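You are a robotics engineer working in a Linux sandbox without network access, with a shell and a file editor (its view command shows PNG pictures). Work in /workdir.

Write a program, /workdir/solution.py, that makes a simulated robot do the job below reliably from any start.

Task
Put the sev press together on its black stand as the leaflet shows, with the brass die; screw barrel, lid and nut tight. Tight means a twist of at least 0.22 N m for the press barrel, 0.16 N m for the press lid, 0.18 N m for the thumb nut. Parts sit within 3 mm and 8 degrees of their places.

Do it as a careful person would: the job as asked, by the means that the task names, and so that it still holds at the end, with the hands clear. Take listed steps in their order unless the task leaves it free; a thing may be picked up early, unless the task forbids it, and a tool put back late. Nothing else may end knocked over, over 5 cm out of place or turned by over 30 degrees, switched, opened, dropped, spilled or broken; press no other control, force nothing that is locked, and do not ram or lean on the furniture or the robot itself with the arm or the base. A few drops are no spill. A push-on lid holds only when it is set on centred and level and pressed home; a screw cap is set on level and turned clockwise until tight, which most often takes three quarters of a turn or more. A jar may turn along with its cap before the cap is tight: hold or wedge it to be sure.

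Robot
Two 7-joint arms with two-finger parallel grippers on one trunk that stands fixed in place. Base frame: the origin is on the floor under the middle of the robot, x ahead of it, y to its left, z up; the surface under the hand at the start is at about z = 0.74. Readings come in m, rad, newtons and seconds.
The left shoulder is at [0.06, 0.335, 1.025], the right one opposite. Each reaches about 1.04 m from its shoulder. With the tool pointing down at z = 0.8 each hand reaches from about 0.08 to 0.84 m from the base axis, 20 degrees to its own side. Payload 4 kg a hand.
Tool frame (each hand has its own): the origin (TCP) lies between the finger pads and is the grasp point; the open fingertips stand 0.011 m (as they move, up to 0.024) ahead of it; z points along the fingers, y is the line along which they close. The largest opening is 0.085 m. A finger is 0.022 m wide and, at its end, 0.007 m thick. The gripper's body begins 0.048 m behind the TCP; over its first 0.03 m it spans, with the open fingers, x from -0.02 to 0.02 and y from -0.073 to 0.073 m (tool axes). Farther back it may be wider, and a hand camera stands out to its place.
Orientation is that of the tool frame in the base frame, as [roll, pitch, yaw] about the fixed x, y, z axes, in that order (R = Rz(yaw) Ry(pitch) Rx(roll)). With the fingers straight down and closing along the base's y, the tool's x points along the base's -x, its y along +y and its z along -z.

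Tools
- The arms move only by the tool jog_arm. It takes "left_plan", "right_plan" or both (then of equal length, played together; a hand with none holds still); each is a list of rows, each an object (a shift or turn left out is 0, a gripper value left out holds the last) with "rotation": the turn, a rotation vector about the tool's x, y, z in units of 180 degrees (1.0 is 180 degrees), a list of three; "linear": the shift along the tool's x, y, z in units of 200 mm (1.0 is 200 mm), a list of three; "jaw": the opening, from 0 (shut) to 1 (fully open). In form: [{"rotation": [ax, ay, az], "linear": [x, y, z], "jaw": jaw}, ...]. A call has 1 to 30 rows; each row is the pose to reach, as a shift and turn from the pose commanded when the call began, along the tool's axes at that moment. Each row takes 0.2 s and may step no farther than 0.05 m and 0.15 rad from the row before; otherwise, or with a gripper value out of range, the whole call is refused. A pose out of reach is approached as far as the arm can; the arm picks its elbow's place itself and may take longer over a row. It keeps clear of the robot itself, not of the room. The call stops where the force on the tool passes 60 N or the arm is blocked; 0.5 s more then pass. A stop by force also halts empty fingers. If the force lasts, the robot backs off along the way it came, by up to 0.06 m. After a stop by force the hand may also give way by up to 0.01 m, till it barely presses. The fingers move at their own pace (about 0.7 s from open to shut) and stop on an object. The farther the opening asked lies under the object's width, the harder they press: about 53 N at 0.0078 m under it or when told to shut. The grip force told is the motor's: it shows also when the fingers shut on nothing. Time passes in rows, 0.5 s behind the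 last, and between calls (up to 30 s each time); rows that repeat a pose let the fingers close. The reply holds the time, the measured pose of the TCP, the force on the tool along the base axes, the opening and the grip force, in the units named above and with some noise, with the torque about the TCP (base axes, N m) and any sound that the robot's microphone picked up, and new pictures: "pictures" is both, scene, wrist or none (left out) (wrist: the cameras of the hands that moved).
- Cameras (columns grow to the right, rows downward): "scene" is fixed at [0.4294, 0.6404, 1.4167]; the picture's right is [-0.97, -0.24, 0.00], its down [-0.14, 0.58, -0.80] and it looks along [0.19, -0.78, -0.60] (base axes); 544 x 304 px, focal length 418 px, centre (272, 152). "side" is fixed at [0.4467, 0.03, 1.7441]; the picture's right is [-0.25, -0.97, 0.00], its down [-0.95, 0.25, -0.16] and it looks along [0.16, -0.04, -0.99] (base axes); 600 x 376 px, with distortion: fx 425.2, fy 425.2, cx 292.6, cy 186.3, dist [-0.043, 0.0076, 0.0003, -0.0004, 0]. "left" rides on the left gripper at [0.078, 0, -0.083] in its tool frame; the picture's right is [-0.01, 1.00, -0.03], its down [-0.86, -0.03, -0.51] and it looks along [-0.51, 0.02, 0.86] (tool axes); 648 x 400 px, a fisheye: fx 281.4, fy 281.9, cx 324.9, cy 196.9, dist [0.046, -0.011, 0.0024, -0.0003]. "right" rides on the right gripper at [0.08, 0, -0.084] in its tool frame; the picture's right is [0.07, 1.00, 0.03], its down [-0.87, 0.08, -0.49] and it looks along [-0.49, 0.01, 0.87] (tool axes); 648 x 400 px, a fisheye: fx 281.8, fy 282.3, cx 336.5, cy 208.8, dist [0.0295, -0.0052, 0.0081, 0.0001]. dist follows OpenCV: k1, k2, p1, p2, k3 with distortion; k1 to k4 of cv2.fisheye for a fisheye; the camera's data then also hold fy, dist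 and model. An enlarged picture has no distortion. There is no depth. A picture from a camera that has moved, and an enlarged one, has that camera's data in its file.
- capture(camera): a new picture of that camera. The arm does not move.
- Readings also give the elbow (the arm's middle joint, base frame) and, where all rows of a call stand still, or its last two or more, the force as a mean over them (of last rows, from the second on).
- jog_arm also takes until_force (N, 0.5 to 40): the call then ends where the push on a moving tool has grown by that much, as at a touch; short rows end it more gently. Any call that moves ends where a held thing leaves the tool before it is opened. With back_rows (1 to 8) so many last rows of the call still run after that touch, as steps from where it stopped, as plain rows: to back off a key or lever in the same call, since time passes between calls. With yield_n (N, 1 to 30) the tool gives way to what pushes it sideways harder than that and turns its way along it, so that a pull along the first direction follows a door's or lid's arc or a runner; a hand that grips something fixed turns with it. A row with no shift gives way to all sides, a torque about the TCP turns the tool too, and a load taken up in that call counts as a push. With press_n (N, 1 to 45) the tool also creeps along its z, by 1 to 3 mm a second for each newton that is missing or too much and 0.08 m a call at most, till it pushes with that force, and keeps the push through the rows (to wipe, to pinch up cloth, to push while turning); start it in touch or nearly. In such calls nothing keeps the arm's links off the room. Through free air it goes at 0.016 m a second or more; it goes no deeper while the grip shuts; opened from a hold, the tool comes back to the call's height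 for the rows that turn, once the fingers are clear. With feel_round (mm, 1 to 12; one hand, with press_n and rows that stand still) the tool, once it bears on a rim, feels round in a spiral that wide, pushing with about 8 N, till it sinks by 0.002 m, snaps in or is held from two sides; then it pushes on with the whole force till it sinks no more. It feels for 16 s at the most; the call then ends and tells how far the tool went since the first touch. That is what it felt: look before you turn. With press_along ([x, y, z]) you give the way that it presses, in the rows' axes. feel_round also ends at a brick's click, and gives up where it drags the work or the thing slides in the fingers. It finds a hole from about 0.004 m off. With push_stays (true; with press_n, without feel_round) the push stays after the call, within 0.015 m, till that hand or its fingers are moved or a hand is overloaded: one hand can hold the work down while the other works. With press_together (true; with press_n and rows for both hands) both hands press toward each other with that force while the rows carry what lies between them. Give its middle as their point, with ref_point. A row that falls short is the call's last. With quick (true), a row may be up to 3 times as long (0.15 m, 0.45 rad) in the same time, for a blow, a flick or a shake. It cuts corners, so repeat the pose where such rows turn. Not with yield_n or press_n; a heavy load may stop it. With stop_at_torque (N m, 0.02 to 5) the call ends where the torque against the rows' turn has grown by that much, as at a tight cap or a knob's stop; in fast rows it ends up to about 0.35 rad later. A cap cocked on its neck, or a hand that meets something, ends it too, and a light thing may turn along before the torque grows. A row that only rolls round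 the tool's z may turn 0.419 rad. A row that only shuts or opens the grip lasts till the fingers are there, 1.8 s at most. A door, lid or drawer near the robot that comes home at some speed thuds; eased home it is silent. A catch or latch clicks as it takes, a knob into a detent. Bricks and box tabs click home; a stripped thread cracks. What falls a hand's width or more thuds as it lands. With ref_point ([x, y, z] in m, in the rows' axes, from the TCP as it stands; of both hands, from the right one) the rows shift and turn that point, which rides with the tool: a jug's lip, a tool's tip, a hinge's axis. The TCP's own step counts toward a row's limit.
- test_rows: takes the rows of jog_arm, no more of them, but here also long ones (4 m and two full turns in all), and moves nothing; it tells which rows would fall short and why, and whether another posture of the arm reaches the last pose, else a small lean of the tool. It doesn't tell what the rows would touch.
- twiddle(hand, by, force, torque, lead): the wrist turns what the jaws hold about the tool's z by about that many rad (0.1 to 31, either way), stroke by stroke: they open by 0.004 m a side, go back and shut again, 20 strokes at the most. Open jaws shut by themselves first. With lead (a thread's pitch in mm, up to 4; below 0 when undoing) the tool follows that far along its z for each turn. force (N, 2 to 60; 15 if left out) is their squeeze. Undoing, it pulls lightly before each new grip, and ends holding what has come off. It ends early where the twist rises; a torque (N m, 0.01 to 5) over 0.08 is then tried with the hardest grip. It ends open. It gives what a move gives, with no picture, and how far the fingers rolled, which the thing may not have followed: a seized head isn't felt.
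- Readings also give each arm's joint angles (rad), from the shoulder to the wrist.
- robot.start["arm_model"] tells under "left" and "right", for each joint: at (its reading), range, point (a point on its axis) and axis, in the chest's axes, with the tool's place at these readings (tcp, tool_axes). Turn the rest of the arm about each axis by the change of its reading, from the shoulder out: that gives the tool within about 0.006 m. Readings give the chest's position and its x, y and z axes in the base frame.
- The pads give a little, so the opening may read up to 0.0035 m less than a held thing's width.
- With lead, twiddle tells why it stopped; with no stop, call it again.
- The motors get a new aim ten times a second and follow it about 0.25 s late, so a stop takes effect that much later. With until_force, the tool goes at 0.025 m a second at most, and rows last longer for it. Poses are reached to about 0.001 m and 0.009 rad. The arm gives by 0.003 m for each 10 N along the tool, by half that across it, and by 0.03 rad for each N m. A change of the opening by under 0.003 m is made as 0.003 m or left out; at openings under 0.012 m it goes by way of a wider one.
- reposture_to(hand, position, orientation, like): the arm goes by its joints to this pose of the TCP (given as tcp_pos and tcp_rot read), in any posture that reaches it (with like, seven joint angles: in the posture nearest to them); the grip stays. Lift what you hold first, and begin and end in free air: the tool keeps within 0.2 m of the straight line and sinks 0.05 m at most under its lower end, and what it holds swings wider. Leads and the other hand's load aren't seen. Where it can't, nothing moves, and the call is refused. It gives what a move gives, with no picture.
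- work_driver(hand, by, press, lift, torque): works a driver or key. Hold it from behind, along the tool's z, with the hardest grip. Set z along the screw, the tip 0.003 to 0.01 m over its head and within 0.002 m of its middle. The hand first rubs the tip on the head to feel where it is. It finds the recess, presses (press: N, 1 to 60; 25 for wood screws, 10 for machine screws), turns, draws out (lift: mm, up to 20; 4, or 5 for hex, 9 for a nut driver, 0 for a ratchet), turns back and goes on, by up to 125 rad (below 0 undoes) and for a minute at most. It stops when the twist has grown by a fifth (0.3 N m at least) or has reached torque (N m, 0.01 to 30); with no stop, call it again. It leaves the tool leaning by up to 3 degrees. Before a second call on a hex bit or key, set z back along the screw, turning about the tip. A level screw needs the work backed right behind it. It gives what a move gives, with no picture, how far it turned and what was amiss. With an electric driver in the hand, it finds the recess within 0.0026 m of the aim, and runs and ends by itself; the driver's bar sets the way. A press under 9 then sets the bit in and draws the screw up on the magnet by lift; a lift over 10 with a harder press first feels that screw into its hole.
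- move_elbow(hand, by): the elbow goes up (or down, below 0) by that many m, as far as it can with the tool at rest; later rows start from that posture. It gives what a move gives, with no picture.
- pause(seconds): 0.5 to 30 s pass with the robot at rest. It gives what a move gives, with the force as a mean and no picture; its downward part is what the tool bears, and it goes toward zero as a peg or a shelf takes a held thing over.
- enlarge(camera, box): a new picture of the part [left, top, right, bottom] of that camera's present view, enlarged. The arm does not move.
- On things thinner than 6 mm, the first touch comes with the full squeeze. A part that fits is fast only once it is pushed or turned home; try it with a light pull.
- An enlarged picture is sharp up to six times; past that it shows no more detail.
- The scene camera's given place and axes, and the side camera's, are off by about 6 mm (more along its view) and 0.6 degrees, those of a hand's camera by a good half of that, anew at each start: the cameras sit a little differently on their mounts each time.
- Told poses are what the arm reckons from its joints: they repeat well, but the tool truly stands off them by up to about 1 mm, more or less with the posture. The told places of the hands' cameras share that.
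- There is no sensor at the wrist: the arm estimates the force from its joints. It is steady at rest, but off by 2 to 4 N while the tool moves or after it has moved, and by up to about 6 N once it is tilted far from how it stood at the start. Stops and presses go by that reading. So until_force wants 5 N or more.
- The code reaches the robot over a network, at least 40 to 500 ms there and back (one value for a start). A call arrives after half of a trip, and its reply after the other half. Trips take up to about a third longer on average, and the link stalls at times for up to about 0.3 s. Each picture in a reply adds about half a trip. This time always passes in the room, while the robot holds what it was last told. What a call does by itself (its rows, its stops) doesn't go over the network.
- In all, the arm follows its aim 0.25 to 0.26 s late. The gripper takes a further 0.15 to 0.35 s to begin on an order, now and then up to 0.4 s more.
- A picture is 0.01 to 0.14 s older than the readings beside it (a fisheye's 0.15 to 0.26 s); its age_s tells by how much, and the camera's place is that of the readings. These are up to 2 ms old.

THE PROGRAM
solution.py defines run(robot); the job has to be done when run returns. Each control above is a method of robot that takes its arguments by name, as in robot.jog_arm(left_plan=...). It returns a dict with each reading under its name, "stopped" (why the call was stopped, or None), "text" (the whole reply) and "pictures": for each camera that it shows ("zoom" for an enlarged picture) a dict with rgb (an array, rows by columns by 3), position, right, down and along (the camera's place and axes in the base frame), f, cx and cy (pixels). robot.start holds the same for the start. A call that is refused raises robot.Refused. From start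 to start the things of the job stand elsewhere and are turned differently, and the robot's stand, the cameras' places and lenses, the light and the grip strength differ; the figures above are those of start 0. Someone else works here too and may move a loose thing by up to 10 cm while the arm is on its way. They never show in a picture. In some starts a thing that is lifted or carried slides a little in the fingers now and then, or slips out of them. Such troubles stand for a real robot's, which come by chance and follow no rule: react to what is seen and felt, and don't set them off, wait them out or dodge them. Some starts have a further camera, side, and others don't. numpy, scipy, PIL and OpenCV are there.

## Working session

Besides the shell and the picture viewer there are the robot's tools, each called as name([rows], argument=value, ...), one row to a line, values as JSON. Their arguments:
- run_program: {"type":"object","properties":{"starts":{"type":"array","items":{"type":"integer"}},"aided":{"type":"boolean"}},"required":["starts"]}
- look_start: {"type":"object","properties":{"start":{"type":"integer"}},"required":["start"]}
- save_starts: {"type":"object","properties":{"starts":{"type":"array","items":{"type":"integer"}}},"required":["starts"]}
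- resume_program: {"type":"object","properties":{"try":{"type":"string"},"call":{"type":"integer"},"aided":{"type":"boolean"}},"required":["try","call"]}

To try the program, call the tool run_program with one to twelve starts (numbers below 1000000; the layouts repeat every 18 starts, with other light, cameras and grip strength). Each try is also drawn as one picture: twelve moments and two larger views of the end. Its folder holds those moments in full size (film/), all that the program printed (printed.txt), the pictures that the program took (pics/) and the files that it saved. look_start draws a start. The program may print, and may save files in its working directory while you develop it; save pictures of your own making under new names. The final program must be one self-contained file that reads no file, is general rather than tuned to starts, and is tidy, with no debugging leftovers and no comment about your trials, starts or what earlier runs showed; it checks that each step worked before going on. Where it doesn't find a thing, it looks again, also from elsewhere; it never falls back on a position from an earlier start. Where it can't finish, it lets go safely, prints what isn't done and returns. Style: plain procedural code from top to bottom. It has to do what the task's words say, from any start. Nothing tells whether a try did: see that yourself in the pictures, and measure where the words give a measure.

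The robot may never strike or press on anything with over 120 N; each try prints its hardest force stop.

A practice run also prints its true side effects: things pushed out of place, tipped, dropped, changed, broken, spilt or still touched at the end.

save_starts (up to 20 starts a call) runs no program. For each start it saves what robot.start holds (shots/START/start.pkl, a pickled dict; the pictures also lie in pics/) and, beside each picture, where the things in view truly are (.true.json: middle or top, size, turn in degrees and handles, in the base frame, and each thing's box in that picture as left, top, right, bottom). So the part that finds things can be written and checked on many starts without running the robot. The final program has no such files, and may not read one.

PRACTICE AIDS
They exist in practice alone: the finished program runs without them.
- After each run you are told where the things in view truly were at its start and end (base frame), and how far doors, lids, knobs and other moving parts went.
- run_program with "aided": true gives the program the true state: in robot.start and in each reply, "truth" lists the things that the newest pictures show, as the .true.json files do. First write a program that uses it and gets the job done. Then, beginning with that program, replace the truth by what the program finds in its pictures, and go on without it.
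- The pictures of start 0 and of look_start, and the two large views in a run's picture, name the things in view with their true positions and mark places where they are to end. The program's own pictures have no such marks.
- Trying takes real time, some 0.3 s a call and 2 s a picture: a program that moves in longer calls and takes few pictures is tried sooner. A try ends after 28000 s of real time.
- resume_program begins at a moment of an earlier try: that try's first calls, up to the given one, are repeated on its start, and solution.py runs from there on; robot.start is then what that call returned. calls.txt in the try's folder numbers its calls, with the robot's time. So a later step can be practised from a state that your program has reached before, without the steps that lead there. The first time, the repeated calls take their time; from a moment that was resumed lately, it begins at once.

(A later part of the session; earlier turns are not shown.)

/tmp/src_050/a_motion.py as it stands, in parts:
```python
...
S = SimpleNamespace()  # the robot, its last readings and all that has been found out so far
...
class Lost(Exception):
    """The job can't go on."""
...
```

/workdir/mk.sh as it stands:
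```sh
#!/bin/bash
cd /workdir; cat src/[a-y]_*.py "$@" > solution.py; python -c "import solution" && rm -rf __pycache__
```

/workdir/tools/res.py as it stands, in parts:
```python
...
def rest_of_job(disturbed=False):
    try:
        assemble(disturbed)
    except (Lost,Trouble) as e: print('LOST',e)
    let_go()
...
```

run_program(starts=[248,230,212,247,243], aided=true)

```text
start 248: the program ran to its end; ended at 709 s after 300 calls; force stops 0; side effects: none; picture: runs/051_start248/film.png
truly, at the start (base frame, m): fine sev die middle [0.662, 0.099, 0.74], turned -148.0 degrees; sealing ring middle [0.741, -0.191, 0.738], turned -67.0 degrees; press plunger middle [0.564, -0.359, 0.812], turned 56.0 degrees; rubber buffer middle [0.62, -0.164, 0.741], turned 56.0 degrees; press handle middle [0.524, -0.151, 0.743], turned 127.0 degrees; steel washer middle [0.464, 0.068, 0.749], turned -117.0 degrees; press barrel middle [0.894, 0.169, 0.763], turned 91.0 degrees; press lid middle [0.64, -0.272, 0.743], turned -9.0 degrees; thumb nut middle [0.739, -0.081, 0.74], turned -10.0 degrees; star die middle [0.55, 0.145, 0.74], turned -78.0 degrees; ribbon die middle [0.563, 0.277, 0.74], turned -109.0 degrees; washer rest middle [0.464, 0.068, 0.741], turned -118.0 degrees; wide spacer middle [0.605, 0.337, 0.746], turned -81.0 degrees; narrow spacer middle [0.638, 0.388, 0.74], turned -95.0 degrees; end collar middle [0.593, 0.426, 0.738], turned -71.0 degrees; narrow spacer middle [0.722, 0.377, 0.74], turned -104.0 degrees
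truly, at the end (base frame, m): fine sev die middle [0.665, -0.047, 0.819], turned -159.0 degrees; sealing ring middle [0.665, -0.046, 0.82], turned -74.0 degrees; press plunger middle [0.564, -0.359, 0.812], turned 56.0 degrees; rubber buffer middle [0.62, -0.164, 0.741], turned 56.0 degrees; press handle middle [0.524, -0.151, 0.743], turned 127.0 degrees; steel washer middle [0.464, 0.068, 0.749], turned -117.0 degrees; press barrel middle [0.664, -0.047, 0.872], turned -4.0 degrees; press lid middle [0.64, -0.272, 0.743], turned -9.0 degrees; thumb nut middle [0.361, -0.139, 0.74], turned 131.0 degrees; ribbon die middle [0.563, 0.277, 0.74], turned -109.0 degrees; star die middle [0.55, 0.145, 0.74], turned -78.0 degrees; wide spacer middle [0.605, 0.337, 0.746], turned -81.0 degrees; washer rest middle [0.464, 0.068, 0.741], turned -118.0 degrees; narrow spacer middle [0.638, 0.388, 0.74], turned -95.0 degrees; end collar middle [0.593, 0.426, 0.738], turned -71.0 degrees; end collar middle [0.547, 0.496, 0.738], turned -143.0 degrees
a part has slipped out of the fingers; trying again
Not done: barrel, plunger, lid, buffer, handle, washer, nut (dev end).

start 230: the program ran to its end; ended at 529 s after 235 calls; force stops 0; side effects: none; picture: runs/051_start230/film.png
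truly, at the start (base frame, m): fine sev die middle [0.662, 0.099, 0.74], turned -148.0 degrees; sealing ring middle [0.741, -0.191, 0.738], turned -67.0 degrees; press plunger middle [0.564, -0.359, 0.812], turned 56.0 degrees; rubber buffer middle [0.62, -0.164, 0.741], turned 56.0 degrees; press handle middle [0.524, -0.152, 0.743], turned 127.0 degrees; steel washer middle [0.464, 0.068, 0.749], turned -117.0 degrees; press barrel middle [0.894, 0.168, 0.763], turned 90.0 degrees; press lid middle [0.64, -0.272, 0.743], turned -9.0 degrees; thumb nut middle [0.739, -0.082, 0.74], turned -10.0 degrees; washer rest middle [0.464, 0.068, 0.741], turned -118.0 degrees; star die middle [0.55, 0.145, 0.74], turned -78.0 degrees; ribbon die middle [0.563, 0.276, 0.74], turned -109.0 degrees; wide spacer middle [0.605, 0.336, 0.746], turned -81.0 degrees
truly, at the end (base frame, m): fine sev die middle [0.665, -0.048, 0.819], turned -159.0 degrees; sealing ring middle [0.664, -0.047, 0.82], turned -77.0 degrees; press plunger middle [0.564, -0.359, 0.812], turned 56.0 degrees; rubber buffer middle [0.62, -0.164, 0.741], turned 56.0 degrees; press handle middle [0.524, -0.152, 0.743], turned 127.0 degrees; steel washer middle [0.464, 0.068, 0.749], turned -117.0 degrees; press barrel middle [0.664, -0.047, 0.872], turned 105.0 degrees; press lid middle [0.64, -0.272, 0.743], turned -9.0 degrees; thumb nut middle [0.362, -0.141, 0.74], turned -89.0 degrees; ribbon die middle [0.563, 0.276, 0.74], turned -109.0 degrees; star die middle [0.55, 0.145, 0.74], turned -78.0 degrees; wide spacer middle [0.605, 0.336, 0.746], turned -81.0 degrees; washer rest middle [0.464, 0.068, 0.741], turned -118.0 degrees; end collar middle [0.593, 0.426, 0.738], turned -71.0 degrees;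 narrow spacer middle [0.638, 0.387, 0.74], turned -95.0 degrees; end collar middle [0.547, 0.496, 0.738], turned -143.0 degrees
Not done: barrel, plunger, lid, buffer, handle, washer, nut (dev end).

start 212: the program ran to its end; ended at 647 s after 293 calls; force stops 0; side effects: none; picture: runs/051_start212/film.png
truly, at the start (base frame, m): fine sev die middle [0.662, 0.099, 0.74], turned -148.0 degrees; sealing ring middle [0.741, -0.191, 0.738], turned -67.0 degrees; press plunger middle [0.564, -0.359, 0.812], turned 56.0 degrees; rubber buffer middle [0.62, -0.164, 0.741], turned 56.0 degrees; press handle middle [0.524, -0.151, 0.743], turned 127.0 degrees; steel washer middle [0.464, 0.068, 0.749], turned -117.0 degrees; press barrel middle [0.894, 0.173, 0.763], turned 91.0 degrees; press lid middle [0.64, -0.272, 0.743], turned -9.0 degrees; thumb nut middle [0.739, -0.081, 0.74], turned -10.0 degrees; star die middle [0.55, 0.145, 0.74], turned -78.0 degrees; ribbon die middle [0.563, 0.277, 0.74], turned -109.0 degrees; washer rest middle [0.464, 0.068, 0.741], turned -118.0 degrees; wide spacer middle [0.605, 0.337, 0.746], turned -81.0 degrees; narrow spacer middle [0.638, 0.388, 0.74], turned -95.0 degrees; end collar middle [0.593, 0.426, 0.738], turned -71.0 degrees; narrow spacer middle [0.722, 0.377, 0.74], turned -104.0 degrees
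truly, at the end (base frame, m): fine sev die middle [0.665, -0.047, 0.819], turned -149.0 degrees; sealing ring middle [0.664, -0.047, 0.82], turned -88.0 degrees; press plunger middle [0.564, -0.359, 0.812], turned 56.0 degrees; rubber buffer middle [0.62, -0.164, 0.741], turned 56.0 degrees; press handle middle [0.524, -0.151, 0.743], turned 127.0 degrees; steel washer middle [0.464, 0.068, 0.749], turned -117.0 degrees; press barrel middle [0.664, -0.047, 0.872], turned 96.0 degrees; press lid middle [0.64, -0.272, 0.743], turned -9.0 degrees; thumb nut middle [0.359, -0.129, 0.74], turned 141.0 degrees; ribbon die middle [0.563, 0.277, 0.74], turned -109.0 degrees; star die middle [0.55, 0.145, 0.74], turned -78.0 degrees; wide spacer middle [0.605, 0.337, 0.746], turned -81.0 degrees; washer rest middle [0.464, 0.068, 0.741], turned -118.0 degrees; narrow spacer middle [0.638, 0.388, 0.74], turned -95.0 degrees; end collar middle [0.593, 0.426, 0.738], turned -71.0 degrees; end collar middle [0.547, 0.496, 0.738], turned -143.0 degrees
the die is no longer where it was; trying again
Not done: barrel, plunger, lid, buffer, handle, washer, nut (dev end).

start 247: the program ran to its end; ended at 544 s after 249 calls; force stops 0; side effects: none; picture: runs/051_start247/film.png
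truly, at the start (base frame, m): fine sev die middle [0.639, 0.427, 0.741], turned 179.0 degrees; sealing ring middle [0.771, 0.222, 0.739], turned -163.0 degrees; press plunger middle [0.671, -0.201, 0.813], turned 112.0 degrees; rubber buffer middle [0.456, 0.081, 0.742], turned -95.0 degrees; press handle middle [0.76, -0.058, 0.744], turned -69.0 degrees; steel washer middle [0.479, -0.059, 0.75], turned -125.0 degrees; press barrel middle [0.628, 0.199, 0.764], turned 9.0 degrees; press lid middle [0.639, -0.023, 0.744], turned 29.0 degrees; thumb nut middle [0.646, -0.146, 0.741], turned 57.0 degrees; washer rest middle [0.481, -0.06, 0.742], turned -136.0 degrees; star die middle [0.523, 0.281, 0.741], turned -72.0 degrees; ribbon die middle [0.584, 0.342, 0.741], turned -102.0 degrees; wide spacer middle [0.508, 0.459, 0.747], turned -38.0 degrees; narrow spacer middle [0.569, 0.494, 0.741], turned -53.0 degrees; end collar middle [0.516, 0.554, 0.739], turned -104.0 degrees; narrow spacer middle [0.586, 0.549, 0.741], turned -39.0 degrees
truly, at the end (base frame, m): fine sev die middle [0.672, 0.083, 0.82], turned 137.0 degrees; sealing ring middle [0.672, 0.082, 0.821], turned 123.0 degrees; press plunger middle [0.671, -0.201, 0.813], turned 112.0 degrees; rubber buffer middle [0.456, 0.081, 0.742], turned -95.0 degrees; press handle middle [0.76, -0.058, 0.744], turned -69.0 degrees; steel washer middle [0.479, -0.059, 0.75], turned -125.0 degrees; press barrel middle [0.672, 0.083, 0.873], turned 112.0 degrees; press lid middle [0.639, -0.023, 0.744], turned 29.0 degrees; thumb nut middle [0.646, -0.146, 0.741], turned 57.0 degrees; wide spacer middle [0.508, 0.459, 0.747], turned -38.0 degrees; star die middle [0.523, 0.281, 0.741], turned -72.0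 degrees; ribbon die middle [0.584, 0.342, 0.741], turned -102.0 degrees; washer rest middle [0.481, -0.06, 0.742], turned -136.0 degrees; narrow spacer middle [0.569, 0.494, 0.741], turned -53.0 degrees; end collar middle [0.516, 0.554, 0.739], turned -104.0 degrees; narrow spacer middle [0.586, 0.549, 0.741], turned -39.0 degrees
a part has slipped out of the fingers; trying again
Not done: barrel, plunger, lid, buffer, handle, washer, nut (dev end).

start 243: the program ran to its end; ended at 411 s after 183 calls; force stops 0; side effects: none; picture: runs/051_start243/film.png
truly, at the start (base frame, m): fine sev die middle [0.535, 0.027, 0.741], turned -29.0 degrees; sealing ring middle [0.551, 0.105, 0.739], turned -134.0 degrees; press plunger middle [0.531, -0.229, 0.813], turned -27.0 degrees; rubber buffer middle [0.604, -0.125, 0.742], turned -72.0 degrees; press handle middle [0.698, -0.271, 0.744], turned 147.0 degrees; steel washer middle [0.487, -0.363, 0.75], turned 140.0 degrees; press barrel middle [0.749, 0.254, 0.764], turned 66.0 degrees; press lid middle [0.782, 0.118, 0.744], turned 161.0 degrees; thumb nut middle [0.627, 0.18, 0.741], turned 124.0 degrees; star die middle [0.557, 0.255, 0.741], turned -87.0 degrees; ribbon die middle [0.615, 0.343, 0.741], turned -106.0 degrees; wide spacer middle [0.55, 0.462, 0.747], turned -138.0 degrees; narrow spacer middle [0.652, 0.443, 0.741], turned -103.0 degrees; washer rest middle [0.491, -0.363, 0.742], turned -61.0 degrees; knurled nut middle [0.72, 0.461, 0.741], turned -127.0 degrees
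truly, at the end (base frame, m): fine sev die middle [0.676, 0.055, 0.82], turned -33.0 degrees; sealing ring middle [0.676, 0.056, 0.821], turned -123.0 degrees; press plunger middle [0.531, -0.229, 0.813], turned -27.0 degrees; rubber buffer middle [0.604, -0.125, 0.742], turned -72.0 degrees; press handle middle [0.698, -0.271, 0.744], turned 147.0 degrees; steel washer middle [0.487, -0.363, 0.75], turned 140.0 degrees; press barrel middle [0.676, 0.056, 0.873], turned 107.0 degrees; press lid middle [0.782, 0.118, 0.744], turned 161.0 degrees; thumb nut middle [0.627, 0.18, 0.741], turned 124.0 degrees; wide spacer middle [0.55, 0.462, 0.747], turned -138.0 degrees; washer rest middle [0.491, -0.363, 0.742], turned -61.0 degrees; star die middle [0.557, 0.255, 0.741], turned -87.0 degrees; ribbon die middle [0.615, 0.343, 0.741], turned -106.0 degrees; narrow spacer middle [0.652, 0.443, 0.741], turned -103.0 degrees; end collar middle [0.559, 0.569, 0.739], turned -138.0 degrees; narrow spacer middle [0.62, 0.553, 0.741], turned -37.0 degrees
Not done: barrel, plunger, lid, buffer, handle, washer, nut (dev end).
```

```bash
cd /workdir; for d in runs/051_*; do echo == $d; sed -n '/===== barrel/,$p' $d/log.txt | grep -E "plan barrel|set down|snatch|inspect barrel|drawn| at \[|TROUBLE|on press|>>|CRASH|first" | cut -c1-170; done
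```

```text
== runs/051_start212
c232 v100 t507 inspect barrel [0.6852 -0.0077] 1.625 [0.8941 0.1731 0.7635] 1.582 0.8189
c232 v100 t507 snatch barrel left [0.89 0.17 0.78 -1.56 0 0.6] 0.052 0.0212
c237 v100 t520   at [-0.3177 -0.0986 0.0637] False
c239 v100 t524 drawn [-70.02 -0.5 -0.24] None 0.0524 0 [1.4, 1.1, -1.5]
c253 v110 t579 inspect barrel [0.7122 0.0064] 1.625 [0.826 0.1735 0.7626] 1.548 0.9276
c253 v110 t579 plan barrel True left 2.32 [0.82 0.2 0.78 1.55 -0.7 -0.5] [0.67 -0.03 0.94 -1.76 0.92 0] 0.042
c268 v112 t600   first 0.7005 [0.6097 -0.0397 -0.6661] -0.0065 0.0508 89.7
c289 v116 t629 on press barrel 0.9121 [0.08 0.19 77.49] 0.0036 -0
== runs/051_start230
c177 v85 t396 inspect barrel [0.5889 -0.0038] 1.625 [0.8937 0.1669 0.7639] 1.574 0.8991
c177 v85 t396 snatch barrel left [0.89 0.17 0.78 -1.57 0 0.6] 0.0519 0.0233
c182 v85 t409   at [-0.2141 1.135 -0.5784] False
c184 v85 t414 drawn [-69.71 1.04 0.82] None 0.0525 0 [0.7, -1.4, 1.1]
c198 v95 t467 inspect barrel [0.5939 0.0034] 1.625 [0.8269 0.1669 0.7641] 1.554 0.9848
c198 v95 t467 plan barrel True left 2.268 [0.83 0.19 0.77 1.55 -0.7 -0.25] [0.67 -0.04 0.94 -1.77 0.92 0] 0.0271
c211 v97 t486   first 0.8336 [0.28 0.47 1.36] 0.0013 0.0507 50.2
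c231 v101 t512 on press barrel 0.8338 [-0.02 -0.26 78.44] 0.0042 -0
== runs/051_start243
c144 v73 t343 inspect barrel [0.6266 0.0957] 1.625 [0.7485 0.2541 0.7628] 1.158 0.9652
c144 v73 t343 plan barrel True left 2.261 [0.7517 0.281 0.7762 1.158 -0.7 -0.5] [0.68 0.07 0.94 -1.82 0.92 0] 0.0546
c158 v75 t363   first 0.6011 [-0.07 -0.08 -1.27] -0.0041 0.0508 49
c179 v79 t394 on press barrel 0.8192 [0.01 0.22 77.36] 0.0013 0
== runs/051_start247
c209 v89 t474 inspect barrel [0.7579 0.0076] 1.625 [0.6277 0.1998 0.7628] 0.1507 0.7572
c209 v89 t474 plan barrel True left 2.82 [0.6501 0.2114 0.7765 0.1507 -0.4 -0.5] [0.68 0.1 0.94 -1.78 1.22 0] 0.0297
c219 v91 t490   first 0.4831 [0.61 0.75 -2.22] -0.0037 0.0508 27
c245 v95 t528 on press barrel 0.904 [-0.03 0.11 77.46] 0.0035 -0.0003
== runs/051_start248
c178 v85 t402 inspect barrel [0.5849 -0.0008] 1.625 [0.8937 0.1688 0.7626] 1.577 0.7799
c178 v85 t402 snatch barrel left [0.89 0.17 0.78 -1.57 0 0.6] 0.0519 0.0267
c183 v85 t415   at [0.88 1.42 0.5] False
c185 v85 t419 drawn [-68.72 -0.18 0.3] None 0.0523 0.3 [-0.9, -0.4, 0.8]
c199 v95 t473 inspect barrel [0.6243 0.0128] 1.625 [0.8254 0.1692 0.7627] 1.54 0.886
c199 v95 t473 plan barrel True left 2.313 [0.82 0.2 0.77 1.54 -0.7 -0.25] [0.67 -0.04 0.94 -1.76 0.92 0] 0.025
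c213 v97 t493   first 0.8482 [0.7484 0.3837 -0.0861] 0.0001 0.0507 69
c215 v97 t498    >> ['stopped in row 17 (left hand): the held thing left the tool; the commanded pose is now the measured one']
c215 v97 t498 TROUBLE a part has slipped out of the fingers
c226 v99 t523 not on press barrel 0.3838
c239 v109 t576 inspect barrel [0.7255 0.0567] 1.625 [0.7994 0.0506 0.7629] 0.4009 0.8879
c239 v109 t576 snatch barrel left [0.7941 0.0589 0.777 0.4009 0.2 -0.6] 0.0519 0.0282
c245 v109 t590   at [-0.3485 0.11 -0.0971] False
c247 v109 t595 drawn [-27.25 64.21 -0.2] None 0.0523 0.2 [-1.5, 0.0, 2.1]
c261 v119 t646 inspect barrel [0.6958 0.0906] 1.625 [0.7727 0.1152 0.7613] 0.3748 0.8428
c261 v119 t646 plan barrel True left 3.557 [0.7912 0.1246 0.7682 0.3748 -0 -0.25] [0.66 -0.05 0.93 0.64 1.62 0] 0.0531
c269 v121 t655 on press ring 0.8401 [0.37 -0.4 83.12] 0.044 0.0005
c277 v123 t669   first 0.7308 [-0.4192 0.2738 -0.3252] -0.0049 0.0507 68.9
c296 v127 t694 on press barrel 0.8694 [0.32 -0.13 78.19] 0.0019 0
```

```bash
cd /workdir && cat > /tmp/body.py <<'EOF'
def tighten(hand,part): raise Lost('dev end')
def body():
    S.stuck=[]; S.mishaps=14; rest_of_job(False)
EOF
python tools/res.py 051_start248 barrel /tmp/body.py 218
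```

```text
state at call 166
```

resume_program(try="050_start248", call=218, aided=true)

```text
start 248: the program ran to its end; ended at 878 s after 148 calls; force stops 0; side effects: none; picture: runs/052_start248/film.png
truly, at the start (base frame, m): fine sev die middle [0.662, 0.099, 0.74], turned -148.0 degrees; sealing ring middle [0.741, -0.191, 0.738], turned -67.0 degrees; press plunger middle [0.564, -0.359, 0.812], turned 56.0 degrees; rubber buffer middle [0.62, -0.164, 0.741], turned 56.0 degrees; press handle middle [0.524, -0.151, 0.743], turned 127.0 degrees; steel washer middle [0.464, 0.068, 0.749], turned -117.0 degrees; press barrel middle [0.894, 0.169, 0.763], turned 91.0 degrees; press lid middle [0.64, -0.272, 0.743], turned -9.0 degrees; thumb nut middle [0.739, -0.081, 0.74], turned -10.0 degrees; star die middle [0.55, 0.145, 0.74], turned -78.0 degrees; ribbon die middle [0.563, 0.277, 0.74], turned -109.0 degrees; washer rest middle [0.464, 0.068, 0.741], turned -118.0 degrees; wide spacer middle [0.605, 0.337, 0.746], turned -81.0 degrees; narrow spacer middle [0.638, 0.388, 0.74], turned -95.0 degrees; end collar middle [0.593, 0.426, 0.738], turned -71.0 degrees; narrow spacer middle [0.722, 0.377, 0.74], turned -104.0 degrees
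truly, at the end (base frame, m): fine sev die middle [0.665, -0.048, 0.819], turned -159.0 degrees; sealing ring middle [0.664, -0.047, 0.82], turned -78.0 degrees; press plunger middle [0.564, -0.359, 0.812], turned 56.0 degrees; rubber buffer middle [0.62, -0.164, 0.741], turned 56.0 degrees; press handle middle [0.524, -0.151, 0.743], turned 127.0 degrees; steel washer middle [0.464, 0.068, 0.749], turned -117.0 degrees; press barrel middle [0.943, 0.096, 0.762], turned -28.0 degrees; press lid middle [0.64, -0.272, 0.743], turned -9.0 degrees; thumb nut middle [0.768, -0.01, 0.74], turned -10.0 degrees; ribbon die middle [0.563, 0.277, 0.74], turned -109.0 degrees; star die middle [0.55, 0.145, 0.74], turned -78.0 degrees; wide spacer middle [0.605, 0.337, 0.746], turned -81.0 degrees; washer rest middle [0.464, 0.068, 0.741], turned -118.0 degrees; end collar middle [0.593, 0.426, 0.738], turned -71.0 degrees; narrow spacer middle [0.638, 0.388, 0.74], turned -95.0 degrees; end collar middle [0.547, 0.496, 0.738], turned -143.0 degrees
a part has slipped out of the fingers; trying again
a part has slipped out of the fingers; trying again
LOST there is no way to take the barrel
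```

```bash
cd /workdir; for d in runs/052_*; do echo == $d; cat $d/log.txt | grep -E "plan barrel|set down|snatch|inspect barrel|drawn| at \[|TROUBLE|on press|>>|CRASH|first" | cut -c1-170; done
```

```text
== runs/052_start248
c231 v11 t508 inspect barrel [0.5092 0.0328] 1.625 [0.9255 0.1269 0.7641] 1.324 0.8028
c231 v11 t508 snatch barrel left [0.92 0.13 0.78 1.32 0 -0.6] 0.0519 0.0178
c237 v11 t522   at [-0.58 2.65 -0.57] False
c239 v11 t527 drawn [-67.48 19.75 -0.27] None 0.0523 0.1 [-1.6, -0.6, 0.8]
c254 v21 t582 inspect barrel [0.5748 0.0351] 1.625 [0.8586 0.1445 0.7629] 1.287 0.8286
c254 v21 t582 snatch barrel left [0.85 0.15 0.78 1.29 -0.2 -0.6] 0.0519 0.0323
c260 v21 t596   at [-0.5198 -0.1382 -0.4098] False
c262 v21 t601 drawn [-67.62 19.46 0.29] None 0.0523 0.4 [-2.0, 1.0, 1.2]
c277 v31 t659 inspect barrel [0.5827 0.0492] 1.625 [0.7918 0.1637 0.7633] 1.265 0.8099
c277 v31 t659 plan barrel True left 2.505 [0.79 0.19 0.78 1.26 -0.6 -0.5] [0.67 -0.03 0.94 -1.76 1.02 0] 0.0542
c291 v33 t679   first 0.822 [-0.3624 0.2148 -0.666] 0.0135 0.0503 68.9
c293 v33 t681    >> ['stopped in row 5 (left hand): the held thing left the tool; the commanded pose is now the measured one']
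c293 v33 t681 TROUBLE a part has slipped out of the fingers
c304 v35 t702 not on press barrel 0.4159
c317 v45 t758 inspect barrel [0.5647 0.0442] 1.625 [0.8208 0.1423 0.7627] 1.21 0.865
c317 v45 t758 plan barrel True left 2.781 [0.82 0.17 0.78 1.21 -0.5 -0.5] [0.67 -0.03 0.94 -1.76 1.12 0] 0.0633
c325 v47 t767 on press ring 0.8457 [0.5 -0.74 82.21] 0.0306 -0.0004
c336 v49 t785   first 0.5643 [0.2343 -0.1055 -1.114] 0.0029 0.0507 69.2
c338 v49 t787    >> ['stopped in row 5 (left hand): the held thing left the tool; the commanded pose is now the measured one']
c338 v49 t787 TROUBLE a part has slipped out of the fingers
c350 v51 t811 not on press barrel 0.3609
c362 v61 t861 inspect barrel [0.5583 0.0212] 1.625 [0.9435 0.0963 0.7623] 1.338 0.8409
c362 v61 t861 TROUBLE there is no way to take the barrel
```

```bash
cd /workdir && ls && wc -l src/* && cat tools/final.py && cat mk.sh && diff -r src /tmp/src_050
```

```text
exp
mk.sh
pics
runs
shots
solution.py
src
start0
tools
   287 src/a_motion.py
   113 src/b_vision.py
   167 src/c_shapes.py
   195 src/d_room.py
   109 src/e_find.py
   299 src/f_parts.py
   256 src/g_plan.py
   457 src/h_steps.py
   200 src/i_job.py
  2083 total
import glob,re,ast,sys
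text=''.join(open(f).read() for f in sorted(glob.glob('/workdir/src/[a-y]_*.py')))
text=''.join(l for l in text.splitlines(True) if not re.match(r'\s*note\(',l))
assert 'note(' not in text
tree=ast.parse(text)
open('/workdir/solution.py','w').write(text)
loads={n.id for n in ast.walk(tree) if isinstance(n,ast.Name) and isinstance(n.ctx,ast.Load)}
for n in tree.body:
    names=[n.name] if isinstance(n,(ast.FunctionDef,ast.ClassDef)) else [t.id for t in n.targets if isinstance(t,ast.Name)] if isinstance(n,ast.Assign) else [a.asname or a.name for a in n.names] if isinstance(n,(ast.Import,ast.ImportFrom)) else []
    for x in names:
        if x not in loads and x!='run': print('unused global',x)
    if isinstance(n,ast.FunctionDef):
        st={m.id for m in ast.walk(n) if isinstance(m,ast.Name) and isinstance(m.ctx,ast.Store)}|{a.arg for a in n.args.args}
        ld={m.id for m in ast.walk(n) if isinstance(m,ast.Name) and isinstance(m.ctx,ast.Load)}
        for x in st-ld-{'_'}: print('unused in',n.name,x)
at=[(m.attr,type(m.ctx)) for m in ast.walk(tree) if isinstance(m,ast.Attribute)]
print('attrs never read',{a for a,c in at if c is ast.Store}-{a for a,c in at if c is ast.Load})
print('lines',text.count('\n'),'longest',max(map(len,text.splitlines())),'over 130:',sum(len(l)>130 for l in text.splitlines()),'over 120:',sum(len(l)>120 for l in text.splitlines()))
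#!/bin/bash
cd /workdir; cat src/[a-y]_*.py "$@" > solution.py; python -c "import solution" && rm -rf __pycache__
diff -r src/h_steps.py /tmp/src_050/h_steps.py
153,155c153,155
< def straddle(part, ways):
<     """Brings the open fingers round a part, by the first rough grasp that can be made. Returns hand, start, width."""
<     for _, hand, start, pose, width in ways[:40]:
---
> def snatch(part):
>     """Pinches a part that lies awkwardly, and draws it out. Returns the hand that has it."""
>     for _, hand, start, pose, width in rough_grasps(part)[:40]:
167c167,176
<             return hand, start, width
---
>             soft = part.name == "buffer" or part.name == "ring" and width > 0.045
>             gap = grip(hand, width * (0.7 if soft else 0.2))
>             hold = hold_of(part, *tool(hand))
>             hold.gap = max(width, gap) + 0.012
>             note("  gap", gap, S.read[hand + "_grip_force"])
>             draw_out(hand, start, hold.gap)
>             if gap_of(hand) < 0.001 or not soft and force_of(hand) < 3:
>                 raise Trouble(f"the fingers missed the {part.name}")
>             S.holds[hand] = hold
>             return hand
171,210d179
< 
< 
< def snatch(part):
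<     """Pinches a part that lies awkwardly, and draws it out. Returns the hand that has it."""
<     hand, start, width = straddle(part, rough_grasps(part))
<     soft = part.name == "buffer" or part.name == "ring" and width > 0.045
<     gap = grip(hand, width * (0.7 if soft else 0.2))
<     hold = hold_of(part, *tool(hand))
<     hold.gap = max(width, gap) + 0.012
<     note("  gap", gap, S.read[hand + "_grip_force"])
<     draw_out(hand, start, hold.gap)
<     if gap_of(hand) < 0.001 or not soft and force_of(hand) < 3:
<         raise Trouble(f"the fingers missed the {part.name}")
<     S.holds[hand] = hold
<     return hand
< 
< 
< def draw_nearer(part):
<     """Draws a lying barrel that only the fingertips would get round along the table. Tells whether it did."""
<     def drawn(pose):
<         return toward(pose[3] - QUARTER) * np.sign(pose[5]) * 0.07
< 
<     def free(pose, width):
<         points = np.vstack([points_of(part), placed(pose, hand_points(width))])
<         return all(room_at(points + drawn(pose) * share) > 0.004 for share in (0.3, 0.55, 0.8, 1.05))
< 
<     ways = rough_grasps(part)
<     map_room(S.built, part)
<     ways = [way for way in ways if way[3][5] and free(*way[3:])]
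<     if not ways or any(abs(pose[5]) < 0.4 for _, _, pose in grasps(part)):
<         return False
<     map_room(S.built)
<     hand, start, width = straddle(part, ways)
<     grip(hand, width)
<     pose = pose_of(hand)
<     move(hand, shifted(pose, drawn(pose)), step=0.005, until_force=15)
<     note("drawn", (tool(hand)[0] - pose[:3]) * 1000, S.read["stopped"], gap_of(hand), force_of(hand), S.read[hand + "_ft_force"])
<     grip(hand, width + 0.012)
<     move(hand, pose_of(hand) + start - pose, step=0.01)
<     return True
diff -r src/i_job.py /tmp/src_050/i_job.py
100c100
<     for _ in range(6):
---
>     for _ in range(5):
102,103d101
<         if name == "barrel" and lies_well(part) and draw_nearer(part):
<             continue
```

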